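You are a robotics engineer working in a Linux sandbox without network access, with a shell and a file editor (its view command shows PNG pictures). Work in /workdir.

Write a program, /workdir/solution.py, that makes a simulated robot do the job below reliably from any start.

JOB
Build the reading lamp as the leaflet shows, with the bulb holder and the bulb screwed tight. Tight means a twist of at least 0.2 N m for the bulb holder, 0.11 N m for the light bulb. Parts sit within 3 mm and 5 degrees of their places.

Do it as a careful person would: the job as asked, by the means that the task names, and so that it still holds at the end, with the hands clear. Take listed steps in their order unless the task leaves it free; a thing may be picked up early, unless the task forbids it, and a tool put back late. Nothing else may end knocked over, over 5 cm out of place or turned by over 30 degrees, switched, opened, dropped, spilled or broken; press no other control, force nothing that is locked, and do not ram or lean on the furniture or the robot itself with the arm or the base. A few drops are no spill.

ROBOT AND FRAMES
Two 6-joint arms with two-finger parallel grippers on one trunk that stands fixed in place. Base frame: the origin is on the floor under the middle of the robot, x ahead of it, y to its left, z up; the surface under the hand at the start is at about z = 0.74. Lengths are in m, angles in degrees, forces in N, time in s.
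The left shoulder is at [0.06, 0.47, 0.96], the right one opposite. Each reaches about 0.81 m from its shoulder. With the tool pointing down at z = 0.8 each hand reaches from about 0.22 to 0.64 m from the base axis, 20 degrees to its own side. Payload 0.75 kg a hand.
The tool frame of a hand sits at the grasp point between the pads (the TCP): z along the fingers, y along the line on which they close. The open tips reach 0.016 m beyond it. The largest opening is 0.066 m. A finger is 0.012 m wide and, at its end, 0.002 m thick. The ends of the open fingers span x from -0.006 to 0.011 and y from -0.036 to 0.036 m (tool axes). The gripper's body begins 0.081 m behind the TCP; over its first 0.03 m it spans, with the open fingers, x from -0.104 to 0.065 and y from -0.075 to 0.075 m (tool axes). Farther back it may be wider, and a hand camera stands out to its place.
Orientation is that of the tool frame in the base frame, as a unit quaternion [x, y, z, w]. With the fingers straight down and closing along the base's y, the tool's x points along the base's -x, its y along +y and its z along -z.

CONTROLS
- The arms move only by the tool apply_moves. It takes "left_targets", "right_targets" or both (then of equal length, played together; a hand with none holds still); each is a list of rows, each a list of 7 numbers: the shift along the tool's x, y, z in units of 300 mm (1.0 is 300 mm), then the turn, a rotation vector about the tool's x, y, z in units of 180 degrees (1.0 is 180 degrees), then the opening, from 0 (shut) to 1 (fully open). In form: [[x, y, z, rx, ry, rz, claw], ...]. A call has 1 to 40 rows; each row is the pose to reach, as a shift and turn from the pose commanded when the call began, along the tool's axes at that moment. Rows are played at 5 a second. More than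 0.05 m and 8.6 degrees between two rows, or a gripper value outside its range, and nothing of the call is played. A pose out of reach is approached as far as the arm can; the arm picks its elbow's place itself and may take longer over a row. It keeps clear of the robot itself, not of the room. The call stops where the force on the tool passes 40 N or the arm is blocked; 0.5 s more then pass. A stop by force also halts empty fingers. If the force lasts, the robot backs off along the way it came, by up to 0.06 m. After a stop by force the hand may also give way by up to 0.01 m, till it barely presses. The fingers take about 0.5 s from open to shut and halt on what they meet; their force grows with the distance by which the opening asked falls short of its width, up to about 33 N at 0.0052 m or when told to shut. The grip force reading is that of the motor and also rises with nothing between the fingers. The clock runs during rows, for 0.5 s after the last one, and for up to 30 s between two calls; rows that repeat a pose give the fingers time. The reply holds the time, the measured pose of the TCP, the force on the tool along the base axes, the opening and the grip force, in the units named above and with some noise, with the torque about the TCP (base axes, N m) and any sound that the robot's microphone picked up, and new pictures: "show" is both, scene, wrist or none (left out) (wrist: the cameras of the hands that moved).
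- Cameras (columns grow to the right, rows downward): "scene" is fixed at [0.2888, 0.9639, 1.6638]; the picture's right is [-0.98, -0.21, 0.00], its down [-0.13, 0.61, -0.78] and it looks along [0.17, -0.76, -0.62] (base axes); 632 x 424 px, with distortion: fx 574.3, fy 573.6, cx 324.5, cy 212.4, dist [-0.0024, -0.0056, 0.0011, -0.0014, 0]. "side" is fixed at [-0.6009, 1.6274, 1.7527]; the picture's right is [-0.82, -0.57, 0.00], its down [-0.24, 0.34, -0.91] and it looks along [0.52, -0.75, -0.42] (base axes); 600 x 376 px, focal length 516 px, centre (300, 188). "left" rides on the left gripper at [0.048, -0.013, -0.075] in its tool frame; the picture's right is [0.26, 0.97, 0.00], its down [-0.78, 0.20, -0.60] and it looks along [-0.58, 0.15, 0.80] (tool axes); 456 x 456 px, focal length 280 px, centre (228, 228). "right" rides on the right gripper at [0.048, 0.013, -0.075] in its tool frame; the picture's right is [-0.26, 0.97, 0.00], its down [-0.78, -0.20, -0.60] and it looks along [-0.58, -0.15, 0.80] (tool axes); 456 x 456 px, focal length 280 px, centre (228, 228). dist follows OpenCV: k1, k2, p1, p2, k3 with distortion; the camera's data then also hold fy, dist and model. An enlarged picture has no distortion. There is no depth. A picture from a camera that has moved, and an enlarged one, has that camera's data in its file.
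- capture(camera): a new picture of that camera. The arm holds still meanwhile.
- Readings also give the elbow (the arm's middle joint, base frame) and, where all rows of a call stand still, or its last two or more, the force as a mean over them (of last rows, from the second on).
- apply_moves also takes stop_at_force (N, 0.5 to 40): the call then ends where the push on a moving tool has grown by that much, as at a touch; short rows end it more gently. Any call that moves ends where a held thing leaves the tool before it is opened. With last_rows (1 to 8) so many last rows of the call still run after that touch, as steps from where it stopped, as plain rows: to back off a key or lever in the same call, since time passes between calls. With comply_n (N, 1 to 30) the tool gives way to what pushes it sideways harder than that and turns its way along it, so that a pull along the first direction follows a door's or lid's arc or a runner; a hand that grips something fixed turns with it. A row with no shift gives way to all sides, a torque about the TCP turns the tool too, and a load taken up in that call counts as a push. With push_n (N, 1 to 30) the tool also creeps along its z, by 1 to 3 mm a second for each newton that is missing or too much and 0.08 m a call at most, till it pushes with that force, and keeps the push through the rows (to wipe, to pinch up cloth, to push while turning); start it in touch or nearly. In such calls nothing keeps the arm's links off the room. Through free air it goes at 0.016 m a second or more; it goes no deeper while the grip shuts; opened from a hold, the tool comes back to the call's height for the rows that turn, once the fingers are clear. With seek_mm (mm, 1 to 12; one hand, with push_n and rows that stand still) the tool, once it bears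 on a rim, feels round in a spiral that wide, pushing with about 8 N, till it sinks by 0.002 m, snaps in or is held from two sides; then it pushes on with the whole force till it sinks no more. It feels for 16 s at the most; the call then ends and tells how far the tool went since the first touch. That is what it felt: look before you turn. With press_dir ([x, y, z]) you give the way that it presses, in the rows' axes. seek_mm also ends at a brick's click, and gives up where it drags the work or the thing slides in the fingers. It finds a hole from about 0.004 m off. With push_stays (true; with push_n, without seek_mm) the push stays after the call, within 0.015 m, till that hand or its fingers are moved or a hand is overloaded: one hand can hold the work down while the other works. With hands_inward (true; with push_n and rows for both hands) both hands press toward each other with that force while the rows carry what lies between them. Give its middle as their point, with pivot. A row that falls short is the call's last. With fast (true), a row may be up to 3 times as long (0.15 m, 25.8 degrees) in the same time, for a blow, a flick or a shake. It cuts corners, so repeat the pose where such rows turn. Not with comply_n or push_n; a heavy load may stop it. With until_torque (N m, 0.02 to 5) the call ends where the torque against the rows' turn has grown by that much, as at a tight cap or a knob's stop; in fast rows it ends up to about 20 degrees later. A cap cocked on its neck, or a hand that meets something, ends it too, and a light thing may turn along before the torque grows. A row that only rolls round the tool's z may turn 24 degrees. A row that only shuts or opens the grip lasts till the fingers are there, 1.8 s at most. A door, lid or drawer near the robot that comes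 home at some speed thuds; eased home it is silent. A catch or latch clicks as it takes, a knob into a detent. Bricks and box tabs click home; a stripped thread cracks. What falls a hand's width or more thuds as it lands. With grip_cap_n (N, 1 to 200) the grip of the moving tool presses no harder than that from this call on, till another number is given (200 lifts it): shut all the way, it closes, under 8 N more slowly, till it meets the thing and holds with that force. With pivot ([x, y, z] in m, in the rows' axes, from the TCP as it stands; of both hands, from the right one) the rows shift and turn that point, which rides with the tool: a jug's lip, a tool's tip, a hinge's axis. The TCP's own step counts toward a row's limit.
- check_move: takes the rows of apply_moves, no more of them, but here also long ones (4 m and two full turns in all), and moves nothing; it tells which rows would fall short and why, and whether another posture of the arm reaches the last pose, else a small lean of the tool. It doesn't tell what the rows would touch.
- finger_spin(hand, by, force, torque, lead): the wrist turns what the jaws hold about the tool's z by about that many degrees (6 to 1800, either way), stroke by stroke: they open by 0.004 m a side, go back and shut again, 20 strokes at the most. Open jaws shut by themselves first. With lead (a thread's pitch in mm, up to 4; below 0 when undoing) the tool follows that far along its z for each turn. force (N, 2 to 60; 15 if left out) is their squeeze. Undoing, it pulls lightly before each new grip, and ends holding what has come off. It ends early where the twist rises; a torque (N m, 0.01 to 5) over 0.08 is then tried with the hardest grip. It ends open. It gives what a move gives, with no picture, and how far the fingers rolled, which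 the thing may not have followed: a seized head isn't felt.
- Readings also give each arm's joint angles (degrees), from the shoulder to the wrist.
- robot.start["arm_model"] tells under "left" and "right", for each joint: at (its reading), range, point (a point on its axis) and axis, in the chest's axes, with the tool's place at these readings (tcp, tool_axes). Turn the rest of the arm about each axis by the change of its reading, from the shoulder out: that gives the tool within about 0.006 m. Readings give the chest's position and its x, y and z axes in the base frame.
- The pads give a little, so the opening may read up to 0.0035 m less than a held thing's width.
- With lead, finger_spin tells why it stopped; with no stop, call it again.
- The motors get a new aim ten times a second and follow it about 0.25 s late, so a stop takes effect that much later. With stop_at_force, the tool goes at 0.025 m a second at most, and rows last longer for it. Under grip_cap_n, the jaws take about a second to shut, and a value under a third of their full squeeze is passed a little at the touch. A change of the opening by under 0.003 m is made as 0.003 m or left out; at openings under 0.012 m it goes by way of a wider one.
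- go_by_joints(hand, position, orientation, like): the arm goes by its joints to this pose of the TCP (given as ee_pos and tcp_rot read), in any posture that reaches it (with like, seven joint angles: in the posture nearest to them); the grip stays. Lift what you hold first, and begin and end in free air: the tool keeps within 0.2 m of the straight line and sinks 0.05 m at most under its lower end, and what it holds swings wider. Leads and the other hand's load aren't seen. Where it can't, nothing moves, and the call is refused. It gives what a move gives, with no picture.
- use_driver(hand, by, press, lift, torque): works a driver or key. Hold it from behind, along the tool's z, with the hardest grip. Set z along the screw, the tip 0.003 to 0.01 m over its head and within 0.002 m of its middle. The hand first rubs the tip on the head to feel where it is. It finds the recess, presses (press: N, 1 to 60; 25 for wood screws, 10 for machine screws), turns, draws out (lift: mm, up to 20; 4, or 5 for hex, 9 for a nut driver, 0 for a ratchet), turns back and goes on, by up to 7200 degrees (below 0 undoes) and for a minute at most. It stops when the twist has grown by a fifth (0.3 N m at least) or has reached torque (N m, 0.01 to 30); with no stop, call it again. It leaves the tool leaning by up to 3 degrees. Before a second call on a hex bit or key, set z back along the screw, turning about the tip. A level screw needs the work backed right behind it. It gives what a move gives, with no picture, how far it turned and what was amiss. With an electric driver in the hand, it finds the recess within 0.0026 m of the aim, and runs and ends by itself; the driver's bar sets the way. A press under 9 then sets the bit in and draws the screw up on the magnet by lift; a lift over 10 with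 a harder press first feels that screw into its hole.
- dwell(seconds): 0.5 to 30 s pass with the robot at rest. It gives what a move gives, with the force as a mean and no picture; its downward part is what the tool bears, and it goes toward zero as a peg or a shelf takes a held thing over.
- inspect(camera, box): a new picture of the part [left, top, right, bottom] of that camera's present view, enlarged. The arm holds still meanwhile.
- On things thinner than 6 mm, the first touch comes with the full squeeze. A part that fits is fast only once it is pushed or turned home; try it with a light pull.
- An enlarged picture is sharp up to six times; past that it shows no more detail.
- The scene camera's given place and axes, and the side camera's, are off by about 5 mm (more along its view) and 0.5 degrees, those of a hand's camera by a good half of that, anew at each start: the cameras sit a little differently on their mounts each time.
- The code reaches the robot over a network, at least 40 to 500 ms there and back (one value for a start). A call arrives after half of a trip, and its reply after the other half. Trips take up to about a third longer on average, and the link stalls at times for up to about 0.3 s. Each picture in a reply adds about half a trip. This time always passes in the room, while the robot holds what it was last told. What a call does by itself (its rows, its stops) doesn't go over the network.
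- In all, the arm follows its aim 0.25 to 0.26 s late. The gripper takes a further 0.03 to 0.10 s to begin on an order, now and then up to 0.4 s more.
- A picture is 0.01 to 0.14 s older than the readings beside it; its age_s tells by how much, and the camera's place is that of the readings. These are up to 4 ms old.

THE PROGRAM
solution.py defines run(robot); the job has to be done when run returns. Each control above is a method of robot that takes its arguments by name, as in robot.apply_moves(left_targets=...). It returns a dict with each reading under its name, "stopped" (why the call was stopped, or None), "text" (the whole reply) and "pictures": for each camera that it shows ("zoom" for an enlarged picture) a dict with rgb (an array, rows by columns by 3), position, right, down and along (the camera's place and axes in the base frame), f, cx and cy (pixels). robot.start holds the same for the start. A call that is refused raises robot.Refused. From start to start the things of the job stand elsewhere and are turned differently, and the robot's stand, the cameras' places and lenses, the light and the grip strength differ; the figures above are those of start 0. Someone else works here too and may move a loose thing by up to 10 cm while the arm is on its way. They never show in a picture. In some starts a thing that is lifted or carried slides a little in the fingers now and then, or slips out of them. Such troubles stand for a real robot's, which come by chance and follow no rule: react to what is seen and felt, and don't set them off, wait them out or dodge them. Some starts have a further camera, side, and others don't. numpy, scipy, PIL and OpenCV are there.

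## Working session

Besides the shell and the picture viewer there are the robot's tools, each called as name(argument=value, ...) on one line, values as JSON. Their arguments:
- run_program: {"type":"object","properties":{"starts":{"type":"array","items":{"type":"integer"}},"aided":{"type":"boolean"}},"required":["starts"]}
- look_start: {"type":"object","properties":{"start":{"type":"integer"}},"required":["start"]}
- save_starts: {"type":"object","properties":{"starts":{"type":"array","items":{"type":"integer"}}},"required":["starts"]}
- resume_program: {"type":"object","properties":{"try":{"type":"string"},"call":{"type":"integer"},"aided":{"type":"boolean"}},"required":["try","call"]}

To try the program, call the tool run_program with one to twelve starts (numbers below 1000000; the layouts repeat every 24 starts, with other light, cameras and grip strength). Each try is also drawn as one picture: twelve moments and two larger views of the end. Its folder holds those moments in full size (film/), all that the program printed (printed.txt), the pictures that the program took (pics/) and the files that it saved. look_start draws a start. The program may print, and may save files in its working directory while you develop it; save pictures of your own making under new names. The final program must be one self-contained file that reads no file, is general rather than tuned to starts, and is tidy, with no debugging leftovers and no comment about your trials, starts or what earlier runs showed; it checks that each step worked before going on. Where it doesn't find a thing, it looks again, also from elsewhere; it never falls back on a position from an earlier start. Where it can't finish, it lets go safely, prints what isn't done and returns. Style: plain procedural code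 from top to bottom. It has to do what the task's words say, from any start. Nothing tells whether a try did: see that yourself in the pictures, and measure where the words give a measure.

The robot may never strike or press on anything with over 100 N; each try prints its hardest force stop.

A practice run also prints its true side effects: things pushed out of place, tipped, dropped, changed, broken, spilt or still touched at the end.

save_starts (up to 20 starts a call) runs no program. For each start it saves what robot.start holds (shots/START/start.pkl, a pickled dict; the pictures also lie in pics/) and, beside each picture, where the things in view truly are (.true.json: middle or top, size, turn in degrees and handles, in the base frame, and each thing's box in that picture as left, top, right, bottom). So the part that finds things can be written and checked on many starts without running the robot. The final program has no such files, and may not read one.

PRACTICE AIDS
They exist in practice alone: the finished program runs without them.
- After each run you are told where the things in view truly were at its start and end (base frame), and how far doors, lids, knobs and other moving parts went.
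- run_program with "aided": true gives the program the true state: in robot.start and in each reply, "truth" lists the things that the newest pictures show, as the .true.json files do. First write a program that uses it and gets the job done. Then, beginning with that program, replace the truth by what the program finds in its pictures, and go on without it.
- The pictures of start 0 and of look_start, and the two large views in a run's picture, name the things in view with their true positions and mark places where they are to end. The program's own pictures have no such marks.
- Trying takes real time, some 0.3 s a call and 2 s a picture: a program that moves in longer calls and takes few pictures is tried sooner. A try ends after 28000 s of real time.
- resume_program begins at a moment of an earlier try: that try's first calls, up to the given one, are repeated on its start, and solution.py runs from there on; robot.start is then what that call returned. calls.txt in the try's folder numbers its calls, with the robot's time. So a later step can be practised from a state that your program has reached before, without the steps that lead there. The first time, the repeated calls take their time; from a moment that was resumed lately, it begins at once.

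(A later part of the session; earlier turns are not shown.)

```bash
cd /workdir; cat src/40_calib.py src/45_travel.py src/50_survey.py
```

```text
# ---------------------------------------------------------------- calibration

def measure_mount(hand, views):
    """The camera's mounting error as told by the open fingers' edges, and its information matrix."""
    arm = state[hand]
    grey = np.median([view["image"].mean(2, keepdims=True) for view in views], 0)
    view = {"f": views[0]["f"], "centre": views[0]["centre"], "image": 60 * np.log(grey + 8)}
    points, ahead = [], []
    for side in (1, -1):
        corners = finger_corners(side, views[0]["opening"])
        for a, b, first, last in FINGER_EDGES:
            for line, lead in ((points, 0), (ahead, 0.01)):
                line.extend(corners[a] + (corners[b] - corners[a]) * (np.linspace(first, last, 16)[:, None] + lead))

    def pixels_at(mount, line):
        placed = {**view, "eye": arm["camera_at"] + mount[:3], "axes": turned(mount[3:]) @ arm["camera_axes"]}
        return project(placed, np.array(line))

    mount, spread = np.zeros(6), np.array([3 * MM, 3 * MM, 4 * MM, 0.005, 0.005, 0.005])
    for reach in (24, 16, 10, 6, 3, 2, 2):
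        pixels = pixels_at(mount, points)
        normals = (pixels_at(mount, ahead) - pixels)[:, ::-1] * [1, -1]
        normals /= np.linalg.norm(normals, axis=1)[:, None]
        miss, clear = find_edges(view, pixels, normals, reach)
        J = np.stack([((pixels_at(mount + 1e-6 * e, points) - pixels) * normals).sum(1) / 1e-6 for e in np.eye(6)], 1)
        w = (clear > 0.02) / (1 + (2 * miss / reach) ** 2) / max(reach / 2, 2) ** 2
        information = (J.T * w) @ J + np.diag(spread ** -2)
        mount += np.linalg.solve(information, (J.T * w) @ miss - mount / spread ** 2)
    return mount, information


def adjust():
    """Find the joint offsets, the cameras' mounts and the parts' places that best explain all sightings."""
    sightings, noise = state["sightings"], 0.0015
    views = {id(view): view for view, _, _ in sightings}
    parts = list({id(part): part for _, part, _ in sightings}.values())
    index = {id(part): i for i, part in enumerate(parts)}
    middles = np.array([middle_of(part) for part in parts])

    def misses(x):
        errors = dict(zip(HANDS, x[:2 * ERRORS].reshape(2, -1)))
        cameras = {key: true_camera(view["hand"], view["q"], errors[view["hand"]]) for key, view in views.items()}
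        places = middles + x[2 * ERRORS:].reshape(-1, 3)
        local = np.array([(places[index[id(part)]] - cameras[id(view)][0]) @ cameras[id(view)][1] for view, part, _ in sightings])
        return (local[:, :2] / local[:, 2:] - [ray for _, _, ray in sightings]) / noise

    x = np.r_[state["left"]["errors"], state["right"]["errors"], np.zeros(middles.size)]
    expected = np.concatenate([np.r_[np.zeros(6), state[hand]["mount"][0], np.zeros(3)] for hand in HANDS] + [np.zeros(middles.size)])
    offsets, gripper = np.diag(np.radians([2, 0.7, 0.7, 3, 2, 3]) ** -2), np.eye(3) / (1.2 * MM) ** 2
    prior = block_diag(*[block_diag(offsets, state[hand]["mount"][1], gripper) for hand in HANDS],
                       *[np.diag(np.array([0.1, 0.1, 0.5 * MM]) ** -2)] * len(parts))
    for soft in (30, 10, 4, 2, 1.5, 1.5):
        now = misses(x)
        J = np.stack([(misses(x + 1e-6 * e) - now).ravel() / 1e-6 for e in np.eye(len(x))], 1)
        w = np.repeat(1 / (1 + (now ** 2).sum(1) / soft ** 2), 2)
        x = x - np.linalg.solve((J.T * w) @ J + prior, (J.T * w) @ now.ravel() + prior @ (x - expected))
    for hand, errors in zip(HANDS, x[:2 * ERRORS].reshape(2, -1)):
        state[hand]["errors"] = errors
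    for part, shift in zip(parts, x[2 * ERRORS:].reshape(-1, 3)):
        part["p"][:2] += shift[:2]
    for view in views.values():
        placed_view(view)
    return np.linalg.norm(misses(x), axis=1) * noise


def sight(view, parts, others, reaches):
    """The direction in which the view shows the middle of the first of these parts, which are about there, or None."""
    points, _, _, visible = outline(parts, view, others)
    if len(points) < 20 or visible.mean() < 0.75:
        return None
    fitted, share = fit_outline(parts, [view], [0.01, 0.01, 0.01, 1e-5, 1e-5, 0.03], reaches, others)
    local = (middle_of(fitted[0]) - view["eye"]) @ view["axes"]
    return local[:2] / local[2] if share > 0.3 else None


def calibrate(hand, views, parts):
    """Calibrate an arm from views of the parts, and correct the parts' places."""
    arm, earlier = state[hand], [entry for entry in state["sightings"] if entry[0]["hand"] != hand]
    arm["mount"] = measure_mount(hand, views)
    arm["errors"][6:12] = arm["mount"][0]
    rough = [(view, part, sight(view, [found], [], (4 * MM, 2 * MM))) for view in map(placed_view, views) for part in parts
             for score, found in search([view], part["kind"], part["p"], 0.06) if score > 0.25]
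    state["sightings"] = earlier + [entry for entry in rough if entry[2] is not None]
    adjust()
    for reaches in ((4 * MM, 2 * MM, MM), (2 * MM, MM)):
        fine = [(view, part, sight(view, [part], without(parts, part), reaches)) for view in map(placed_view, views) for part in parts]
        state["sightings"] = earlier + [entry for entry in fine if entry[2] is not None]
        misses = adjust()[len(earlier):]
    if len(misses) < 12 or np.median(misses) > 0.004:
        raise Trouble(f"the {hand} arm's pictures do not agree with each other")
    note(hand, np.percentile(misses * 280, [50, 90]), np.degrees(arm["errors"][:6]).round(2), arm["errors"][6:], len(parts))


# ---------------------------------------------------------------- keeping clear

def lamp():
    """The parts of the lamp as it stands now."""
    foot = state["foot"]
    return [thing(kind, foot["p"] + foot["R"][:, 2] * seat, foot["R"]) for kind, seat in state["built"]] if foot else []


def steps_left():
    return STEPS[len(state["built"]) - 2:]


def unconfirmed():
    """The next part, in a list, if it is neither in a hand nor known to lie loose, and so may be on the lamp."""
    kinds = [kind for kind, _ in steps_left()]
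    at_large = Counter(kinds) - Counter(part["kind"] for part in state["loose"] + [state[hand]["held"] for hand in HANDS] if part)
    return [thing(kind, on_axis(seat * MM)) for kind, seat in steps_left()[:1] if state["foot"] and kind in at_large]


def obstacles():
    return state["loose"] + lamp() + unconfirmed()


def on_axis(level):
    return state["foot"]["p"] + state["foot"]["R"][:, 2] * level


def level_of(part):
    """The height of a part's underside along the lamp."""
    return (part["p"] - state["foot"]["p"]) @ state["foot"]["R"][:, 2]


def clearance(p, R, width, parts, held=None):
    """The least distance between the gripper at this pose, with what it holds, and the parts or the table."""
    fingers = [a + (b - a) * share for side in (1, -1) for corners in [finger_corners(side, width)]
               for a, b in zip(corners[:4], corners[4:]) for share in np.linspace(0, 1.35, 12)]
    body = [(x, y, -0.081) for x in np.linspace(-0.104, 0.065, 18) for y in np.linspace(-0.075, 0.075, 16)]
    camera = [(x, y, -0.07) for x in (0.03, 0.05, 0.07) for y in (-0.03, -0.01, 0.01, 0.03)]
    points = p + np.vstack([fingers, body, camera, around(held, 0) if held else np.zeros((0, 3))]) @ R.T
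    least = points[:, 2].min() - TABLE
    for part in parts:
        local = (points - part["p"]) @ part["R"]
        aside = np.hypot(local[:, 0], local[:, 1]) - radius(part["kind"]) * (1.42 if part["kind"] == "slab" else 1)
        above = np.maximum(local[:, 2] - height(part["kind"]), -local[:, 2])
        least = min(least, (np.hypot(np.maximum(aside, 0), np.maximum(above, 0)) + np.minimum(np.maximum(aside, above), 0)).min())
    return least


def way_is_clear(hand, stops):
    """Whether the hand passes everything no closer than it begins or ends, when it goes through these postures."""
    parts = obstacles()
    room = [clearance(*true_tool(hand, a + (b - a) * share), opening(hand), parts, state[hand]["held"])
            for a, b in zip(stops, stops[1:]) for share in np.linspace(0, 1, 25)]
    return min(room) > min(0.03, 0.7 * room[0], 0.7 * room[-1])


def high_above(hand, q):
    """A posture well above everything, on the same bearing as q."""
    p, R = true_tool(hand, q)
    shoulder = state[hand]["point"][1] * (1 - UP)
    for reach in (1, 0.9, 0.8, 0.7, 0.6):
        high = posture(hand, shoulder + (p * (1 - UP) - shoulder) * reach + UP * max(p[2], 1.12), R)
        if high is not None:
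            return high
    return q


def jump(hand, p, R):
    """Go to a pose in free air, by way of higher postures where something is in the way."""
    start, end = joints(hand), posture(hand, np.asarray(p, float), R)
    if end is None:
        raise Trouble(f"the {hand} hand cannot reach {np.round(p, 3)}")
    over = [high_above(hand, start), high_above(hand, end)]
    for stops in ([end], [over[0], end], [over[1], end], [*over, end]):
        if way_is_clear(hand, [start, *stops]):
            for q in stops:
                swing_to(hand, q)
            return
    raise Trouble(f"the {hand} hand has no clear way to {np.round(p, 3)}")


def rise(hand, level):
    """Lift the tool to this height, drawing it toward the shoulder where it would be out of reach."""
    at, R = tool(hand)
    for pull in np.arange(0, 0.2, 0.02):
        high = at * (1 - UP) + UP * level - heading(bearing(hand, at)) * pull
        if level > at[2] and posture(hand, high, R) is not None:
            return glide(hand, high, step=0.02)


def side_of(hand):
    return 1 if hand == "left" else -1


def park(hand):
    p = np.array([0.3, 0.38 * side_of(hand), 1.08])
    jump(hand, p, attitude(bearing(hand, p), 10))


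# ---------------------------------------------------------------- finding things

# Where a hand looks from: swing and tilt of the tool, its roll (degrees) and the camera's distance.
VANTAGES = [(0, 0, 0, 0.36), (0, 0, 75, 0.28), (50, 30, 100, 0.27), (0, 35, 160, 0.27), (0, 25, 0, 0.3),
            (-50, 30, -100, 0.27), (0, 0, -75, 0.28), (0, 0, 0, 0.26)]
LAMP_VANTAGES = [(0, 35, 120, 0.33), (0, 25, 0, 0.33), (-25, 35, -100, 0.33), (25, 45, 60, 0.36)]


def aim(hand, target, vantage):
    """Point the hand's camera at the target from a vantage; False where the arm cannot."""
    arm, (swing, tilt, roll, distance) = state[hand], vantage
    R = attitude(bearing(hand, target) + swing, tilt, roll)
    p = target - R @ (distance * arm["camera_axes"] @ unit([0, -0.32, 1]) + arm["camera_at"])
    if posture(hand, p, R) is None or p[2] < 0.91 or clearance(p, R, FULL_OPEN, obstacles()) < 0.03:
        return False
    jump(hand, p, R)
    return True


def loose_parts(hand):
    return [part for part in state["loose"] if part["kind"] in KINDS[hand]]


def middle_of_side(hand):
    """Where the hand's parts lie, or the middle of its half of the work area if none is known."""
    places = [part["p"] for part in loose_parts(hand)] or [[0.53, 0.3 * side_of(hand), TABLE]]
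    return np.r_[np.mean(places, 0)[:2], TABLE + 0.03]


def survey(hand):
    """Find the parts on the hand's side, and calibrate the arm on them."""
    views = []
    state["loose"] = [part for part in state["loose"] if part["kind"] not in KINDS[hand]]
    state[hand]["errors"] = np.zeros(ERRORS)
    for vantage in VANTAGES:
        if aim(hand, middle_of_side(hand), vantage):
            views.append(look(hand))
            state[hand]["tint"] = measure_tint(views)
            missing = list((Counter(KINDS[hand]) - Counter(part["kind"] for part in state["loose"])).elements())
            state["loose"] += identify(views[-1:], missing, middle_of_side(hand), 0.3, state["loose"])
    calibrate(hand, views, loose_parts(hand))


def find(hand, part):
    """Look over the loose parts again, from one place after another, till this part has been seen."""
    for vantage in VANTAGES:
        for centre in (np.r_[part["p"][:2], TABLE + 0.03], middle_of_side(hand)):
            if not aim(hand, centre, vantage):
                continue
            view, seen, missing = look(hand), [], []
            for each in loose_parts(hand):
                score, _ = best_match([view], [each], 4 * MM, without(state["loose"], each))
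                hidden = each is not part and score == 0
                (seen if score > 0.3 or hidden else missing).append(each)
            for found in identify([view], [each["kind"] for each in missing], centre, 0.27, seen + lamp()[:1]):
                each = min((each for each in missing if each["kind"] == found["kind"]), key=lambda each: np.linalg.norm(each["p"] - found["p"]))
                note("found", each["kind"], each["p"], found["p"])
                each.update(found)
                seen, missing = seen + [each], without(missing, each)
            if any(each is part for each in seen):
                return
    raise Trouble(f"the {part['kind']} cannot be found")


def refit_lamp(views, others=(), reaches=(5, 3, 2, 1, 0.6)):
    """Correct the lamp's place by the views, if they show it; gives the share of its outline that they show."""
    before, top = state["foot"], state["built"][-1][1]
    state["foot"] = thing("rod", on_axis(top) - UP * top, turned(UP * turn_of(before["R"])[2]))
    parts, share = fit_outline(lamp()[::-1], views, [8 * MM, 8 * MM, 3 * MM, 0.006, 0.006, 0.05], np.array(reaches) * MM, others)
    state["foot"] = parts[-1] if share > 0.3 else before
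    return share


def find_lamp(hand, centre, within):
    """Find the lamp, as far as it is built, and measure it from two sides; gives the views."""
    views = []
    for vantage in LAMP_VANTAGES + LAMP_VANTAGES[:2]:
        if not aim(hand, np.r_[centre[:2], TABLE + 0.07 + state["built"][-1][1] / 3], vantage):
            continue
        view, before = look(hand), state["foot"]
        if not views:
            state["foot"] = search_foot(view, np.r_[centre[:2], TABLE], within)
        if refit_lamp([view], unconfirmed(), (12, 8, 5, 3, 2)) > 0.45 and refit_lamp([*views, view], unconfirmed()) > 0.45:
            views, centre = [*views, view], state["foot"]["p"]
            note("lamp found", centre)
            if len(views) == 2:
                break
        else:
            state["foot"], within = before, 0.15
            note("lamp not found")
    if not views:
        raise Trouble("the foot cannot be found")
    return views


def seen_on_lamp(views, kind, seat):
    """The part as the views show it on the lamp, at its seat or higher up; None if they do not."""
    if refit_lamp(views, [thing(kind, on_axis(seat))]) < 0.4:
        return None
    part = thing(kind, on_axis(seat), state["foot"]["R"])
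    lifts = np.arange(0, max(height("rod") - seat, 0.024), 1.5 * MM)[:, None] * part["R"][:, 2]
    part["p"] += lifts[sum(match(view, part, lifts, lamp())[0] for view in views).argmax()]
    aside, lean = (2 * MM, 0.04) if kind in ("sleeve", "shade") else (0.4 * MM, 0.01)
    (part,), share = fit_outline([part], views, [aside, aside, 2 * MM, lean, lean, 1e-5], np.array([4, 2.5, 1.5, 1, 0.6]) * MM, lamp())
    note("on lamp", kind, share, part["p"] - on_axis(seat), np.degrees(part["R"][:2, 2] - state["foot"]["R"][:2, 2]))
    return part if share > 0.42 else None


def in_place(part, seat):
    """Whether the part is down in its seat, which centres it, and not caught on a rim."""
    if part is None:
        return False
    off = (part["p"] - on_axis(seat)) @ state["foot"]["R"]
    return np.abs(off).max() < 5 * MM and part["R"][:, 2] @ state["foot"]["R"][:, 2] > math.cos(math.radians(4))
```

```bash
cd /workdir; cat src/60_handling.py src/70_build.py
```

```text
# ---------------------------------------------------------------- picking up

# The grip on each part: its height on the part, the tool's x and z there (mm), and the tool's tilts, best first.
GRIP = {"collar": (8, 3.5, 12, (35, 28, 40, 20)), "ball": (18, 3, 9, (30, 38, 22)), "ring": (8, 3.5, 12, (25, 32, 15, 38)),
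        "drum": (13, 3, 10, (30, 38, 22)), "cone": (8.5, 3.5, 12, (25, 32, 15, 38)), "dish": (9, 3.5, 12, (25, 32, 15, 38)),
        "holder": (22, 0.7, 12, (0,)), "bulb": (41, 0.7, 9, (0,)), "sleeve": (62, 3, 12, (0,)), "shade": (46, 3, 11, (22, 28, 15, 34))}


def grip_width(kind):
    return 0.02 if kind == "shade" else 2 * radius(kind)


def grip_place(part, R):
    level, x, z, _ = GRIP[part["kind"]]
    return part["p"] + part["R"][:, 2] * level * MM - R @ [x * MM, 0, z * MM]


def plan_grip(hand, part):
    """The tool's attitude and opening with which the part can best be reached past its neighbours."""
    tilts, others, best = GRIP[part["kind"]][3], without(state["loose"], part) + lamp(), (0, None, None)
    for spare in (0.022, 0.012):
        width = min(grip_width(part["kind"]) + spare, FULL_OPEN)
        for tilt in tilts:
            for swing in (0, 20, -20, 40, -40, 60, -60) + ((90, -90, 120, -120) if tilt == 0 else ()):
                R = attitude(bearing(hand, part["p"]) + swing, tilt)
                way = [grip_place(part, R) - R[:, 2] * back for back in (0, 0.03, 0.06, 0.09)]
                room = min(clearance(p, R, width, others) for p in way)
                if room > best[0] and all(posture(hand, p, R) is not None for p in way[::3]):
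                    best = room, R, width
                    if room > 6 * MM:
                        return R, width
    if best[1] is None:
        raise Trouble(f"the {part['kind']} cannot be reached")
    return best[1:]


def refit_loose(part, views):
    """Correct a loose part's place by close views."""
    others = without(state["loose"], part)
    score, (found,) = best_match(views[-1:], [part], 12 * MM, others)
    (found,), share = fit_outline([found], views, [4 * MM, 4 * MM, 4 * MM, 1e-5, 1e-5, 1e-5], np.array([4, 2.5, 1.5, 1, 0.6]) * MM, others)
    note("refit", part["kind"], score, share, found["p"], found["p"] - part["p"])
    if score < 0.15 or share < 0.3:
        raise Trouble(f"the {part['kind']} is no longer where it was seen")
    part["p"] = found["p"]


def held_part(hand):
    """The part in the hand, where it is now."""
    p, R = tool(hand)
    held = state[hand]["held"]
    return thing(held["kind"], p + R @ held["p"], R @ held["R"])


def hold(hand, part):
    p, R = tool(hand)
    state[hand]["held"] = thing(part["kind"], R.T @ (part["p"] - p), R.T @ part["R"])


def holding(hand):
    return abs(opening(hand) + 1.5 * MM - grip_width(state[hand]["held"]["kind"])) < 4.5 * MM


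def check_hold(hand):
    if not holding(hand):
        raise Trouble(f"the {state[hand]['held']['kind']} is not in the fingers")


def refit_held(hand, view):
    """Measure how the part lies in the fingers; where it is not clearly as before, see whether it has slid or swung."""
    check_hold(hand)
    before, (p, R) = held_part(hand), tool(hand)
    guesses = [moved(before, p, R @ [x * MM, 0, z * MM], R[:, 1] * swing) for x in (0, -5, 5) for z in (0, -5, 5) for swing in (0, -0.3, 0.3)]
    found, share = before, 0.0
    for guess in guesses:
        (fitted,), fit = fit_outline([guess], [view], [3 * MM] * 3 + [0.06] * 3, np.array([5, 3, 2, 1.2, 0.8, 0.5, 0.4]) * MM)
        if fit > share + 0.05:
            found, share = fitted, fit
        if share > 0.6:
            break
    note("held", found["kind"], share, found["p"] - before["p"], "tilt", np.degrees(found["R"][:2, 2]), opening(hand))
    if share < 0.3:
        raise Trouble(f"the {found['kind']} is not seen in the fingers")
    hold(hand, found)


def pick(hand, part):
    """Take a loose part up, measuring its place on the way down and again in the fingers."""
    R, width = plan_grip(hand, part)
    stands_out = height(part["kind"]) - GRIP[part["kind"]][0] * MM
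    jump(hand, grip_place(part, R) - R[:, 2] * 0.09 + UP * 0.03, R)
    views = [look_closely(hand, around(part, 0.02))]
    refit_loose(part, views)
    glide(hand, grip_place(part, R) - R[:, 2] * max(0.035, stands_out + 0.02), R)
    views.append(look_closely(hand, around(part, 0.012)))
    refit_loose(part, views)
    set_opening(hand, width)
    settle(hand, grip_place(part, R) - R[:, 2] * (stands_out + 0.01), R, 1.2 * MM, 3 * MM)
    settle(hand, grip_place(part, R), R, 0.7 * MM, MM)
    set_opening(hand, 0)
    hold(hand, part)
    state[hand]["taken_at"] = tool(hand)
    state["loose"] = without(state["loose"], part)
    check_hold(hand)
    glide(hand, tool(hand)[0] + UP * 0.03)
    refit_held(hand, look_closely(hand, around(held_part(hand), 0.008)))


def let_go(hand):
    """Open the fingers and draw them back."""
    state[hand]["held"] = None
    set_opening(hand, FULL_OPEN)
    p, R = tool(hand)
    glide(hand, p - R[:, 2] * 0.03)


def put_down(hand):
    """Set the held part back where it was taken."""
    p, R = state[hand]["taken_at"]
    jump(hand, p + UP * 0.11, R)
    settle(hand, p + UP * 0.025, R, MM, 3 * MM)
    glide(hand, p, R, step=0.005)
    state["loose"].append(thing(state[hand]["held"]["kind"], held_part(hand)["p"]))
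    let_go(hand)
    rise(hand, 0.93)


# ---------------------------------------------------------------- the foot

WORK_PLACE = np.array([0.3, -0.08, TABLE])


def rod_grip(p):
    """The right hand's pose that holds the rod of a foot standing at p."""
    R = attitude(bearing("right", p), 65)
    return np.r_[p[:2], TABLE + 0.068] + R[:, 2] * 0.006, R


def slide_foot():
    """Take the rod low down and draw the foot over the table toward the work place."""
    p, R = rod_grip(state["foot"]["p"])
    jump("right", p - R[:, 2] * 0.1 + UP * 0.12, R)
    glide("right", p - R[:, 2] * 0.08, R)
    if refit_lamp([look("right")]) < 0.4:
        raise Trouble("the foot is no longer where it was seen")
    start = state["foot"]["p"]
    settle("right", *rod_grip(start), 1.5 * MM, 3 * MM)
    set_opening("right", 0)
    if not 4 * MM < opening("right") < 12 * MM:
        raise Trouble("the fingers missed the rod")
    p, R = rod_grip(WORK_PLACE + unit(WORK_PLACE - start) * 8 * MM)
    glide("right", p, R, step=0.009)
    glide("right", tool("right")[0] * (1 - UP) + p * UP)


def fetch_foot():
    """Bring the foot, which is too heavy to lift, to where both hands reach it from above; gives views of it there."""
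    centre, within = np.array([0.52, -0.05, TABLE]), 0.15
    for _ in range(7):
        views = find_lamp("right", centre, within)
        if np.linalg.norm(state["foot"]["p"] - WORK_PLACE) < 0.025:
            return views
        try:
            slide_foot()
            within = 0.025
        except Trouble as trouble:
            print(f"Again, as {trouble}.")
            within = 0.15
        centre = tool("right")[0]
        set_opening("right", FULL_OPEN)
        rise("right", 0.96)
        state["foot"] = thing("rod", np.r_[centre[:2], TABLE])
    raise Trouble("the foot could not be brought within reach")


def link_arms(views):
    """Bring both arms into one frame by their views of the foot."""
    foot = thing("rod", np.r_[state["foot"]["p"][:2], TABLE])
    for hand_views, parts in views:
        state["sightings"] += [(view, foot, ray) for view in hand_views for ray in [sight(view, parts, [], (2 * MM, MM))] if ray is not None]
    adjust()
    state["foot"]["p"] = foot["p"]


# ---------------------------------------------------------------- setting parts on the lamp

# Sideways offsets to try, one after another, where a part does not go in.
NUDGES = np.array([(0, 0, 0), (0, 0, 0), (1, 0, 0), (-1, 0, 0), (0, 1, 0), (0, -1, 0)]) * 1.3 * MM


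def tool_for(hand, p):
    """The tool's pose that holds the part upright with its underside at p, the fingers leaning away from the shoulder."""
    held, axis = state[hand]["held"], state["foot"]["R"][:, 2]
    up = held["R"][:, 2]
    across = unit(np.array([0, 1, 0]) - up * up[1])
    wanted = unit(np.cross(axis, heading(bearing(hand, state["foot"]["p"]))))
    R = np.c_[axis, wanted, np.cross(axis, wanted)] @ np.c_[up, across, np.cross(up, across)].T
    return p - R @ held["p"], R


def carry(hand, level, back, aside):
    """Carry the held part to a height beside the lamp's axis, and see from there that the lamp is in its place."""
    azimuth = bearing(hand, state["foot"]["p"])
    p, R = tool_for(hand, on_axis(level) - heading(azimuth) * back + heading(azimuth + 90 * side_of(hand)) * aside)
    rise(hand, tool(hand)[0][2] + 0.87 - held_part(hand)["p"][2])
    jump(hand, p, R)
    view = look(hand)
    refit_held(hand, view)
    share = refit_lamp([view], [held_part(hand)], (8, 5, 3, 2, 1, 0.6))
    note("lamp", share, on_axis(level))
    if share < 0.42:
        raise Trouble("the lamp is no longer where it was seen")
    return view


def sight_over(hand, level, views=()):
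    """Measure the held part and the lamp under it in one close picture."""
    top = thing("dish", on_axis(level - 0.03))
    view = look_closely(hand, np.vstack([around(held_part(hand), 0.005), around(top, 0), on_axis(level)]))
    refit_held(hand, view)
    share = refit_lamp([*views, view], [held_part(hand)], (3, 2, 1, 0.6))
    note("lamp", share, on_axis(level), np.degrees(state["foot"]["R"][:2, 2]))


def insert(hand, entry, depth):
    """Bring the held part over the level at which it meets the lamp, and lower it by the depth that it should go in."""
    for nudge in NUDGES:
        glide(hand, *tool_for(hand, on_axis(entry + 0.012)))
        sight_over(hand, entry)
        settle(hand, *tool_for(hand, on_axis(entry + 0.004) + nudge))
        glide(hand, *tool_for(hand, on_axis(entry - depth - 0.002) + nudge), step=0.004)
        note("in", entry - level_of(held_part(hand)), depth)
        check_hold(hand)
        if level_of(held_part(hand)) < entry - depth / 2:
            return
    raise Trouble(f"the {state[hand]['held']['kind']} does not go on")


def withdraw(hand):
    """Let go of the part on the lamp and lift the hand clear of it."""
    top = max(part["p"][2] + height(part["kind"]) for part in [*lamp(), held_part(hand)])
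    let_go(hand)
    p, R = tool(hand)
    glide(hand, p * (1 - UP) + UP * max(top + 0.045, p[2]) - R[:, 2] * (1 - UP) * 0.04, step=0.02)


def thread_on(hand, seat):
    """Slip the held part over the rod, and lower it as far as the gripper can follow."""
    kind, tip = state[hand]["held"]["kind"], height("rod")
    view = carry(hand, tip + 0.05, 0.05, 0)
    glide(hand, *tool_for(hand, on_axis(tip + 0.035)))
    sight_over(hand, tip, [view])
    insert(hand, tip, 0.013)
    level = seat + 0.001
    while clearance(*tool_for(hand, on_axis(level)), grip_width(kind), lamp()[:1]) < 0.006 and level < tip - 0.02:
        level += 0.002
    glide(hand, *tool_for(hand, on_axis(level)), step=0.006)
    note("down", level - seat, level_of(held_part(hand)) - level)
    withdraw(hand)


def set_sleeve(hand, seat):
    """Lower the sleeve over the bulb into the dish."""
    top = level_of(lamp()[-1]) + height("bulb")
    carry(hand, top + 0.02, 0.02, 0.07)
    glide(hand, *tool_for(hand, on_axis(top + 0.015)))
    sight_over(hand, top)
    settle(hand, *tool_for(hand, on_axis(top + 0.008)), 1.5 * MM, 3 * MM)
    insert(hand, seat + 0.01, 0.01)
    withdraw(hand)


def set_shade(hand, seat):
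    """Lower the shade till it rests on the sleeve."""
    top = level_of(lamp()[-1]) + height("sleeve")
    carry(hand, top + 0.03, 0.02, 0.13)
    glide(hand, *tool_for(hand, on_axis(top + 0.02)))
    refit_held(hand, look(hand))
    for nudge in NUDGES[1:] * 1.5:
        settle(hand, *tool_for(hand, on_axis(seat + 0.02) + nudge))
        glide(hand, *tool_for(hand, on_axis(seat - 0.002) + nudge), step=0.004)
        note("shade", level_of(held_part(hand)) - seat)
        if level_of(held_part(hand)) < seat + 0.008:
            break
        glide(hand, tool(hand)[0] + UP * 0.008)
    withdraw(hand)


def take_off(hand, part):
    """Lift a part that sits wrongly off the lamp again."""
    home, top = state[hand]["taken_at"], max(each["p"][2] + height(each["kind"]) for each in lamp())
    state["loose"].append(part)
    try:
        pick(hand, part)
    finally:
        state["loose"], state[hand]["taken_at"] = without(state["loose"], part), home
    rise(hand, tool(hand)[0][2] + top + 0.02 - held_part(hand)["p"][2])


# ---------------------------------------------------------------- screwing

# For each screwed part: the level at which it meets the lamp, how far it slips in before the thread
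# takes, the thread's pitch (mm), the twist that counts as tight and the twist to aim for (N m).
THREAD = {"holder": (167, 7, 1.25, 0.2, 0.26), "bulb": (189, 5.5, 2.5, 0.11, 0.16)}
STROKE = 115
PUSH = 12


def take_mounted(hand, part):
    """Measure a part that stands on its thread, and take it by its middle."""
    view, axis = look_closely(hand, around(part, 0.014)), state["foot"]["R"][:, 2]
    _, (found,) = best_match([view], [part], 8 * MM)
    (found,), share = fit_outline([found], [view], [3 * MM, 3 * MM, MM, 0.02, 0.02, 0.02], np.array([4, 3, 2, 1.2, 0.8, 0.5]) * MM)
    note("regrip", share, found["p"], found["p"] - part["p"], np.degrees(found["R"][:2, 2]))
    if share < 0.45:
        raise Trouble(f"the {part['kind']} is not seen on its thread")
    found = thing(part["kind"], middle_of(found) - axis * height(part["kind"]) / 2, state["foot"]["R"])
    state["foot"]["p"] = state["foot"]["p"] + (found["p"] - on_axis(level_of(found)))
    R = turned(np.cross(axis, tool(hand)[1][:, 2])) @ tool(hand)[1]
    settle(hand, grip_place(found, R), R, tries=4)
    set_opening(hand, 0)
    hold(hand, found)
    check_hold(hand)


def regrip(hand):
    """Let go of the part being screwed, turn the hand back, and take the part again."""
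    part = held_part(hand)
    play(hand, [holding_at(hand, joints(hand))] * 2)
    state[hand]["held"] = None
    set_opening(hand, grip_width(part["kind"]) + 0.02)
    for share in (0.5, 1):
        turn_about(hand, joints(hand), middle_of(part), -state["foot"]["R"][:, 2], (-STROKE - math.degrees(joints(hand)[5])) * share)
    take_mounted(hand, thing(part["kind"], on_axis(level_of(part)), state["foot"]["R"]))


def stroke(hand):
    """Turn the part on till the wrist is at its end, the part is tight or the fingers slip; records the twist that it bore."""
    kind, moments = state[hand]["held"]["kind"], state[hand]["moments"]
    _, _, pitch, _, aim_for = THREAD[kind]
    q, pivot, axis = joints(hand), middle_of(held_part(hand)), -state["foot"]["R"][:, 2]
    twists, slid = [0.0, 0.0], 0.0
    while math.degrees(q[5]) < STROKE and state["twist"][kind] < aim_for and abs(slid) < 2.5 * MM:
        loaded, before = len(twists) < 3 or max(twists[-2:]) > 0.075, held_part(hand)["p"]
        q = turn_about(hand, q, pivot, axis, 5 if loaded else 15, pitch * MM, PUSH)
        moments.append(state["reading"][hand + "_moment"][2])
        twists.append(moments[-1] - np.median(moments[:30]))
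        state["twist"][kind] = max(state["twist"][kind], np.median(twists[-3:]))
        slid = slid + (held_part(hand)["p"] - before) @ tool(hand)[1][:, 0] if loaded else 0.0
    note("stroke", np.round(twists[2:], 2), slid, tool(hand)[0] - true_tool(hand, q)[0])
    check_hold(hand)
    return np.median(twists[-3:])


def tighten(hand):
    """Turn the held part, stroke by stroke, till it is tight."""
    kind, hard_strokes = state[hand]["held"]["kind"], 0
    for _ in range(16):
        hard_strokes += stroke(hand) > 0.12
        if state["twist"][kind] >= THREAD[kind][4] or hard_strokes == 4:
            break
        regrip(hand)
    play(hand, [holding_at(hand, joints(hand))] * 2)
    note("screwed", kind, state["twist"][kind], np.median(state[hand]["moments"][:30]), level_of(held_part(hand)))
    withdraw(hand)


def screw_on(hand, seat):
    """Set the held part on its thread and screw it tight."""
    kind = state[hand]["held"]["kind"]
    entry, slip = np.array(THREAD[kind][:2]) * MM
    view = carry(hand, entry + 0.04, 0.0, 0.04)
    glide(hand, *tool_for(hand, on_axis(entry + 0.03)))
    sight_over(hand, entry, [view])
    insert(hand, entry, slip)
    state["twist"][kind] = 0.0
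    tighten(hand)


def screw_further(hand, part):
    """Come down on a part that stands on its thread, and screw it tight."""
    R = attitude(bearing(hand, part["p"]), 0)
    state["twist"].setdefault(part["kind"], 0.0)
    set_opening(hand, grip_width(part["kind"]) + 0.024)
    jump(hand, grip_place(part, R) + UP * 0.06, R)
    take_mounted(hand, part)
    tighten(hand)
```

```bash
cd /workdir; cat src/90_run.py dev/hooks.py dev/job.py dev/mk.sh dev/ld.py dev/sh.py dev/ov.py
```

```text
# ---------------------------------------------------------------- the job

SETTERS = {"holder": screw_on, "bulb": screw_on, "sleeve": set_sleeve, "shade": set_shade}


def other_than(hand):
    return HANDS[hand == "left"]


def lose(kind, near):
    """Count a part among the loose ones again, to be looked for near a place."""
    state["twist"].pop(kind, None)
    state["loose"].append(thing(kind, np.r_[near[:2], resting(kind)]))


def back_off(hand):
    """Open the fingers, unless they hold a free part, and lift the hand above the lamp."""
    held, here = state[hand]["held"], tool(hand)[0]
    if held and held["kind"] in state["twist"]:
        state["twist"][held["kind"]] = 0.0
    if held and not holding(hand) and np.linalg.norm((here - state["foot"]["p"])[:2]) > 0.05:
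        lose(held["kind"], here)
    if held is None or held["kind"] in state["twist"] or not holding(hand):
        let_go(hand)
    top = max([0.9] + [part["p"][2] + height(part["kind"]) for part in lamp() + unconfirmed()])
    lowest = held_part(hand)["p"][2] if state[hand]["held"] else tool(hand)[0][2] - 0.03
    rise(hand, tool(hand)[0][2] + top + 0.012 - lowest)


def take_stock(hand, kind, seat, start_over):
    """After a mishap, get clear and see where the lamp and the part are; gives the part if it is on the lamp."""
    back_off(hand)
    if state[hand]["held"]:
        if start_over:
            put_down(hand)
        park(hand)
        find_lamp(other_than(hand), state["foot"]["p"], 0.025)
        park(other_than(hand))
    elif unconfirmed():
        mounted = seen_on_lamp(find_lamp(hand, state["foot"]["p"], 0.025), kind, seat)
        if mounted:
            return mounted
        lose(kind, state["foot"]["p"])
    return None


def is_done(part, seat):
    return in_place(part, seat) and (part["kind"] not in THREAD or state["twist"].get(part["kind"], 0) >= THREAD[part["kind"]][3])


def add_part(hand, kind, seat):
    """Put a part on the lamp and see that it is in its place; after a mishap, look again and go on from there."""
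    for attempt in range(10):
        try:
            mounted = take_stock(hand, kind, seat, attempt % 3 == 0) if attempt else None
            if is_done(mounted, seat):
                return
            if mounted and kind in THREAD:
                screw_further(hand, mounted)
            else:
                if mounted:
                    take_off(hand, mounted)
                elif not state[hand]["held"]:
                    part = next((part for part in state["loose"] if part["kind"] == kind), None)
                    if part is None:
                        raise Trouble(f"the {kind} has not been seen")
                    find(hand, part)
                    pick(hand, part)
                SETTERS.get(kind, thread_on)(hand, seat)
            if is_done(seen_on_lamp([look(hand)], kind, seat), seat):
                return
        except Trouble as trouble:
            print(f"Looking again, as {trouble}.")
    raise Trouble(f"the {kind} could not be put in its place")


def patiently(hand, step, *arguments):
    """Take a step, and after a mishap take it again."""
    for _ in range(2):
        try:
            return step(*arguments)
        except Trouble as trouble:
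            print(f"Looking again, as {trouble}.")
            back_off(hand)
    return step(*arguments)


def get_ready():
    """Calibrate the arms, find the parts, and bring the foot within reach of both hands."""
    for hand in HANDS:
        park(hand)
    for hand in HANDS:
        patiently(hand, survey, hand)
        park(hand)
    seen = [(patiently("right", fetch_foot), lamp())]
    park("right")
    seen.append((patiently("left", find_lamp, "left", state["foot"]["p"], 0.05), lamp()))
    link_arms(seen)


def build():
    for kind, seat in steps_left():
        hand = "left" if kind in KINDS["left"] else "right"
        note("=====", kind)
        add_part(hand, kind, seat * MM)
        state["built"].append((kind, seat * MM))
        if kind == KINDS[hand][-1]:
            park(hand)


def stand_down(hand):
    """Put down what the hand holds and take it out of the way."""
    try:
        back_off(hand)
        if state[hand]["held"]:
            put_down(hand)
        park(hand)
    except Trouble as trouble:
        print(f"The {hand} hand stays where it is, as {trouble}.")


def run(robot):
    state.update(robot=robot, reading=dict(robot.start), solids={}, sightings=[], loose=[], foot=None,
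                 built=[("rod", 0), ("slab", 0)], twist={})
    for hand in HANDS:
        state[hand] = load_arm(robot.start, hand)
    try:
        get_ready()
        build()
        print("The lamp is built.")
    except Trouble as trouble:
        print(f"Stopped, as {trouble}. Not done: {', '.join(kind for kind, _ in steps_left()) or 'clearing the hands'}.")
        for hand in HANDS:
            stand_down(hand)

# ======== development hooks (not part of the final program)
import pickle,time,traceback,copy,base64
np.set_printoptions(precision=4,suppress=True,linewidth=200)
LOG=[]; BASE=[0]
_call=call
import builtins
def note(*a):
    with open('notes.txt','a') as f: builtins.print('  #%d'%(len(LOG)-1+BASE[0]),*[(np.round(x,4) if isinstance(x,(np.ndarray,float,np.floating)) else x) for x in a],file=f)
def print(*a):
    note('PRINT',*a); builtins.print(*[str(x)[:110] for x in a])
def _rec(name,r,args):
    rec={k:v for k,v in state['reading'].items() if k not in('arm_model','pictures') and ' times; ' not in k}
    rec['tag']=name; rec['n']=len(LOG)+BASE[0]; rec['args']={k:v for k,v in args.items() if 'targets' not in k}
    rec['errors']={h:state[h]['errors'].copy() for h in HANDS if h in state}
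    rec['pictures']={c:{k:(cv2.imencode('.png',np.ascontiguousarray(v))[1] if k=='rgb' else v) for k,v in p.items()} for c,p in r.get('pictures',{}).items()}
    LOG.append(rec)
def _snap():
    if LOG: LOG[-1]['state']=copy.deepcopy({k:v for k,v in state.items() if k not in('robot','reading','solids','sightings')})
def call(name,**a):
    _snap()
    r=_call(name,**a); _rec(name,r,a)
    if r['stopped']: note('[stopped]',name,r['stopped'])
    return r
def dump(): _snap(); pickle.dump(LOG,open('log.pkl','wb'))
TN={'brass collar':'collar','cherry ball':'ball','brass ring':'ring','marble drum':'drum','cherry cone':'cone','brass dish':'dish','bulb holder':'holder','light bulb':'bulb','opal sleeve':'sleeve','lamp shade':'shade','lamp foot':'rod'}
def truth(kind): return [t for t in state['reading'].get('truth',[]) if TN.get(t['name'])==kind]
def tell(*kinds,camera='scene'):
    call('capture',camera=camera)
    for k in kinds:
        for t in truth(k): note('TRUE',{a:b for a,b in t.items() if a not in('size','box')})
def show(h,tag=''):
    S=state['reading']; note(tag,'t',S['t'],h,'p',np.round(tool(h)[0],4),'F',S[h+'_wrist_force'],'M',S[h+'_moment'],'w',S[h+'_gripper_width'],'g',S[h+'_grip_force'],'q',S[h+'_joint angles'])
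def extra(r):
    return ' | '.join(l for l in r['text'].split('\n') if not l.startswith(('left_','right_','chest','t:','left joints','right joints')))
def dev_begin(robot):
    state.update(robot=robot,reading={k:v for k,v in robot.start.items() if k!='pictures'},solids={},sightings=[])
    if 'SAVED' in globals():
        s=pickle.loads(base64.b64decode(SAVED)); BASE[0]=s.pop('n'); state.update(s)
    else:
        for h in HANDS: state[h]=load_arm(robot.start,h)
    _rec('start',robot.start,{}); LOG[0]['start']={k:v for k,v in robot.start.items()}
_back_off=back_off
def back_off(hand):
    kind=steps_left()[0][0] if steps_left() else 'shade'
    note('MISHAP',kind,'held' if state[hand]['held'] else 'empty',opening(hand),tool(hand)[0],'t',state['reading']['t'])
    _back_off(hand)
    if 'truth' in state['robot'].start: tell(kind,'rod')
_run=run
def run(robot):
    try:
        if 'SAVED' in globals():
            dev_begin(robot); state.setdefault('twist',{})
            for h in HANDS: state[h].setdefault('moments',[]); state[h].setdefault('taken_at',None)
            try: build(); print('The lamp is built.')
            except Trouble as e: print('TROUBLE',e)
        else:
            state['reading']=dict(robot.start); _rec('start',robot.start,{}); LOG[0]['start']=dict(robot.start)
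            _run(robot)
    except Exception: traceback.print_exc()
    finally:
        dump()
#!/bin/bash
# mk.sh exp.py [run call] : library + hooks + experiment (+ saved state for resume_program)
cd /workdir; cat src/[0-9]*.py dev/hooks.py dev/$1 > solution.py
if [ -n "$2" ]; then python3 - "$2" "$3" >> solution.py <<'P'
import sys,pickle,base64
L=pickle.load(open(f'/workdir/runs/{sys.argv[1]}/log.pkl','rb')); n=int(sys.argv[2])
s=dict([r for r in L if r['n']==n][0]['state']); s['n']=n
print('SAVED=%r'%base64.b64encode(pickle.dumps(s)))
P
fi
python3 -m py_compile solution.py
import pickle,cv2,numpy as np
np.set_printoptions(precision=4,suppress=True,linewidth=200)
def load(run):
    L=pickle.load(open(f'/workdir/runs/{run}/log.pkl','rb'))
    return L
def pic(rec,c=None):
    p=dict(rec['pictures'][c or list(rec['pictures'])[0]]); p['rgb']=cv2.imdecode(p['rgb'],1); return p
def proj(c,P):
    d=np.array(P)-c['position']; z=d@c['along']
    return np.stack([c['cx']+c['f']*(d@c['right'])/z,c['cy']+c['f']*(d@c['down'])/z],-1)
def sheet(ims,name,cols=3,size=None):
    size=size or (max(i.shape[1] for i in ims),max(i.shape[0] for i in ims))
    out=[]
    for i in ims:
        s=min(size[0]/i.shape[1],size[1]/i.shape[0]); j=cv2.resize(i,None,fx=s,fy=s,interpolation=cv2.INTER_AREA if s<1 else cv2.INTER_CUBIC) if s!=1 else i
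        o=np.zeros((size[1],size[0],3),np.uint8); o[:j.shape[0],:j.shape[1]]=j[:size[1],:size[0]]; out.append(o)
    while len(out)%cols: out.append(out[0]*0)
    cv2.imwrite(name,np.vstack([np.hstack(out[k:k+cols]) for k in range(0,len(out),cols)])[...,::-1])
# sh.py run n1 n2 ... : sheet of the pictures of these calls
from ld import *
import sys
L={r['n']:r for r in load(sys.argv[1])}
ns=[int(x) for x in sys.argv[2:]]
ims=[np.clip(pic(L[n])['rgb']*1.3,0,255).astype(np.uint8) for n in ns]
for i,n in zip(ims,ns): cv2.putText(i,str(n),(5,25),0,.8,(255,0,0),2)
sheet(ims,'a.png',cols=min(len(ns),3),size=(420,420))
# ov.py run n1 n2 ... : pictures with the outlines of what the program believed after that call
from vz import *
run=sys.argv[1]; L={r['n']:r for r in load(run)}; state['solids']={}
ims=[]
for n in map(int,sys.argv[2:]):
    r=L[n]; state.update(r['state']); state['reading']=r; h=r['args']['camera']
    v=make_view(h,pic(r),r); parts=lamp()+state['loose']
    if state[h].get('held') is not None and opening(h)<.064 and r[h+'_grip_force']>5: parts.append(held_part(h))
    im=draw(v,parts,scale=456/v['image'].shape[0],gain=1.5); cv2.putText(im,str(n),(5,25),0,.8,(255,0,0),2); ims.append(im)
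sheet(ims,'a.png',cols=min(3,len(ims)),size=(456,456))
```

```bash
cd /workdir; cat dev/vz.py; cat runs/032_start19/notes.txt | head -40; cat runs/032_start19/printed.txt | head -40; ls runs/032_start19; ls shots/19; cat shots/19/pics/*scene*.true.json | head -c 2500
```

```text
import sys,glob,pickle,cv2,numpy as np
from ld import load,pic,sheet
G=globals()
for f in sorted(glob.glob('/workdir/src/[0-9]*.py')): exec(compile(open(f).read(),f,'exec'),G)
NAMES={'brass collar':'collar','cherry ball':'ball','brass ring':'ring','marble drum':'drum','cherry cone':'cone','brass dish':'dish','bulb holder':'holder','light bulb':'bulb','opal sleeve':'sleeve','lamp shade':'shade','lamp foot':'rod'}
def setup(s):
    st=pickle.load(open(f'/workdir/shots/{s%24}/start.pkl','rb')) if isinstance(s,int) else s
    state['solids']={}
    for h in HANDS: state[h]=load_arm(st,h)
    return st
def truths(T):
    out=[]
    for t in T:
        if t['name'] in NAMES:
            out.append(thing(NAMES[t['name']],t['centre'][:2]+[t['foot_top_z'][0]],turned([0,0,np.radians(t['yaw'])]) if t['name']=='lamp foot' else None))
    out+=[thing('slab',t['p'],t['R']) for t in out if t['kind']=='rod']
    return out
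def draw(view,parts,others=(),scale=1,col=(255,0,255),gain=1.3,im=None):
    if im is None: im=cv2.resize(np.clip(view['image']*gain,0,255).astype(np.uint8),None,fx=scale,fy=scale,interpolation=cv2.INTER_CUBIC)
    if parts:
        P,U,N,vis=outline(parts,view,others)
        for u,v in zip(U,vis):
            if np.abs(u).max()<5000: cv2.circle(im,tuple(int(x) for x in ((u+.5)*scale-.5)*16),10 if v else 6,col if v else (0,255,255),-1,cv2.LINE_AA,4)
    return im
def note(*a): pass
  #18 left [0.2034 0.8865] [ 0.03  0.68 -0.34 -5.25  0.38  2.76] [ 0.0015  0.0008 -0.0014 -0.0016  0.0044 -0.0016 -0.0012 -0.0001 -0.0011] 6
  #35 right [0.2365 0.4629] [-0.01  0.09 -0.41  3.78 -0.67 -0.11] [ 0.0027  0.0007 -0.0023 -0.0003 -0.0006  0.0027 -0.0013  0.0002 -0.0005] 5
  #38 lamp found [ 0.5474 -0.0129  0.7379]
  #40 lamp found [ 0.5475 -0.0129  0.7378]
  #52 lamp found [ 0.2956 -0.0872  0.7361]
  #54 lamp found [ 0.2956 -0.0871  0.7371]
  #57 lamp found [ 0.3118 -0.0864  0.738 ]
  #59 lamp found [ 0.3121 -0.0855  0.7395]
  #59 ===== collar
  #63 refit collar 0.8435 0.891 [0.545  0.1932 0.7433] [ 0.0017 -0.001  -0.0027]
  #65 refit collar 0.7557 0.8549 [0.545  0.1933 0.7434] [-0.  0.  0.]
  #74 held collar 0.744 [ 0.0002  0.0012 -0.0001] tilt [ 0.6427 -0.0484] 0.051
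  #77 held collar 0.7928 [-0.0003 -0.0003  0.0003] tilt [ 0.7111 -1.2386] 0.051
  #77 lamp 0.9474 [ 0.3009 -0.0938  0.9535]
  #79 held collar 0.7668 [ 0.0004  0.0006 -0.0005] tilt [ 0.8375 -0.6677] 0.051
  #79 lamp 0.6977 [ 0.3002 -0.0928  0.9044] [ 0.4188 -0.0024]
  #81 held collar 0.7639 [-0.0005 -0.0001 -0.0001] tilt [ 0.7028 -0.4731] 0.051
  #81 lamp 0.8613 [ 0.2996 -0.0927  0.9041] [ 0.455  -0.1015]
  #83 in 0.0159 0.013
  #84 down 0.025 0.0003
  #88 on lamp collar 0.912 [0.0003 0.0002 0.0004] [-0.0144  0.0658]
  #88 ===== ball
  #92 refit ball 0.527 0.294 [0.4432 0.2849 0.7379] [-0.0015  0.0006 -0.0081]
  #92 PRINT Looking again, as the ball is no longer where it was seen.
  #92 MISHAP ball empty 0.0658 [0.403  0.3035 0.877 ] t 191.3
  #96 TRUE {'name': 'cherry ball', 'centre': [0.645, 0.278, 0.764], 'yaw': -1.0, 'tilt': 0, 'foot_top_z': [0.746, 0.782]}
  #96 TRUE {'name': 'lamp foot', 'centre': [0.298, -0.095, 0.823], 'yaw': -72.0, 'tilt': 0, 'foot_top_z': [0.74, 0.907]}
  #100 refit ball 0.5449 0.2415 [0.4421 0.286  0.7393] [-0.0026  0.0017 -0.0067]
  #100 PRINT Looking again, as the ball is no longer where it was seen.
  #100 MISHAP ball empty 0.0658 [0.4046 0.3026 0.8876] t 201.5
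  #104 TRUE {'name': 'cherry ball', 'centre': [0.645, 0.278, 0.764], 'yaw': -1.0, 'tilt': 0, 'foot_top_z': [0.746, 0.782]}
  #104 TRUE {'name': 'lamp foot', 'centre': [0.298, -0.095, 0.823], 'yaw': -72.0, 'tilt': 0, 'foot_top_z': [0.74, 0.907]}
  #108 refit ball 0.5072 0.2534 [0.4424 0.2858 0.7391] [-0.0023  0.0015 -0.0069]
  #108 PRINT Looking again, as the ball is no longer where it was seen.
  #108 MISHAP ball empty 0.0658 [0.4043 0.3025 0.8871] t 211.5
  #112 TRUE {'name': 'cherry ball', 'centre': [0.645, 0.278, 0.764], 'yaw': -1.0, 'tilt': 0, 'foot_top_z': [0.746, 0.782]}
  #112 TRUE {'name': 'lamp foot', 'centre': [0.298, -0.095, 0.823], 'yaw': -72.0, 'tilt': 0, 'foot_top_z': [0.74, 0.907]}
  #116 refit ball 0.4994 0.311 [0.443  0.2848 0.7383] [-0.0016  0.0005 -0.0077]
  #118 refit ball 0.5136 0.2282 [0.4425 0.2839 0.7391] [-0.0006 -0.0008  0.0007]
  #118 PRINT Looking again, as the ball is no longer where it was seen.
Looking again, as the ball is no longer where it was seen.
Looking again, as the ball is no longer where it was seen.
Looking again, as the ball is no longer where it was seen.
Looking again, as the ball is no longer where it was seen.
Looking again, as the ball is no longer where it was seen.
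Looking again, as the ball is no longer where it was seen.
Looking again, as the ball is no longer where it was seen.
Looking again, as the ball is no longer where it was seen.
Looking again, as the ball cannot be reached.
Looking again, as the ball cannot be reached.
Stopped, as the ball could not be put in its place. Not done: ball, ring, drum, ring, cone, dish, holder, bulb
calls.txt
film
film.png
log.pkl
notes.txt
pics
printed.txt
solution.py
pics
start.pkl
{"time_s": 0.0, "things": [{"name": "lamp foot", "centre": [0.552, -0.027, 0.823], "size": [0.12, 0.12, 0.167], "yaw": -89.0, "tilt": 0, "foot_top_z": [0.74, 0.907], "box": [315, 159, 376, 228]}, {"name": "brass collar", "centre": [0.544, 0.189, 0.752], "size": [0.052, 0.052, 0.012], "yaw": -1.0, "tilt": 0, "foot_top_z": [0.746, 0.758], "box": [315, 121, 336, 139]}, {"name": "cherry ball", "centre": [0.645, 0.278, 0.764], "size": [0.044, 0.044, 0.036], "yaw": -1.0, "tilt": 0, "foot_top_z": [0.746, 0.782], "box": [349, 88, 366, 105]}, {"name": "brass ring", "centre": [0.444, 0.19, 0.751], "size": [0.034, 0.034, 0.01], "yaw": -1.0, "tilt": 0, "foot_top_z": [0.746, 0.756], "box": [280, 129, 293, 141]}, {"name": "marble drum", "centre": [0.644, 0.188, 0.758], "size": [0.044, 0.044, 0.025], "yaw": -1.0, "tilt": 0, "foot_top_z": [0.746, 0.771], "box": [355, 114, 373, 133]}, {"name": "brass ring", "centre": [0.545, 0.279, 0.751], "size": [0.034, 0.034, 0.01], "yaw": -1.0, "tilt": 0, "foot_top_z": [0.746, 0.756], "box": [314, 98, 326, 110]}, {"name": "cherry cone", "centre": [0.445, 0.28, 0.76], "size": [0.042, 0.042, 0.028], "yaw": -1.0, "tilt": 0, "foot_top_z": [0.746, 0.774], "box": [274, 99, 291, 115]}, {"name": "brass dish", "centre": [0.455, -0.3, 0.753], "size": [0.059, 0.059, 0.014], "yaw": 0.0, "tilt": 0, "foot_top_z":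 [0.746, 0.76], "box": [309, 305, 338, 337]}, {"name": "opal sleeve", "centre": [0.535, -0.3, 0.794], "size": [0.05, 0.05, 0.096], "yaw": 0.0, "tilt": 0, "foot_top_z": [0.746, 0.842], "box": [350, 287, 380, 328]}, {"name": "lamp shade", "centre": [0.648, -0.35, 0.775], "size": [0.132, 0.132, 0.057], "yaw": 0.0, "tilt": 0, "foot_top_z": [0.746, 0.803], "box": [389, 299, 456, 365]}, {"name": "bulb holder", "centre": [0.53, -0.4, 0.763], "size": [0.026, 0.026, 0.034], "yaw": 0.0, "tilt": 0, "foot_top_z": [0.746, 0.78], "box": [364, 356, 380, 373]}, {"name": "light bulb", "centre": [0.465, -0.4, 0.779], "size": [0.032, 0.032, 0.059], "yaw": 0.0, "tilt": 0, "foot_top_z": [0.75, 0.809], "box": [329, 358, 347, 377]}, {"name": "grey bead tray", "centre": [0.545, 0.234, 0.747], "size": [0.2, 0.31, 0.014], "yaw": -91.0, "tilt": 0, "foot_top_z": [0.74, 0.754], "box": [260, 83, 389, 153]}, {"name": "grey shade tray", "centre": [0.57, -0.35, 0.752], "size": [0.2, 0.31, 0.024], "yaw": -90.0, "tilt": 0, "foot_top_z": [0.74, 0.764], "box": [300, 277, 476, 403]}, {"name": "divider", "centre": [0.385, 0.543, 0.784], "size": [0.012, 0.09, 0.076], "yaw": -90.0,
```

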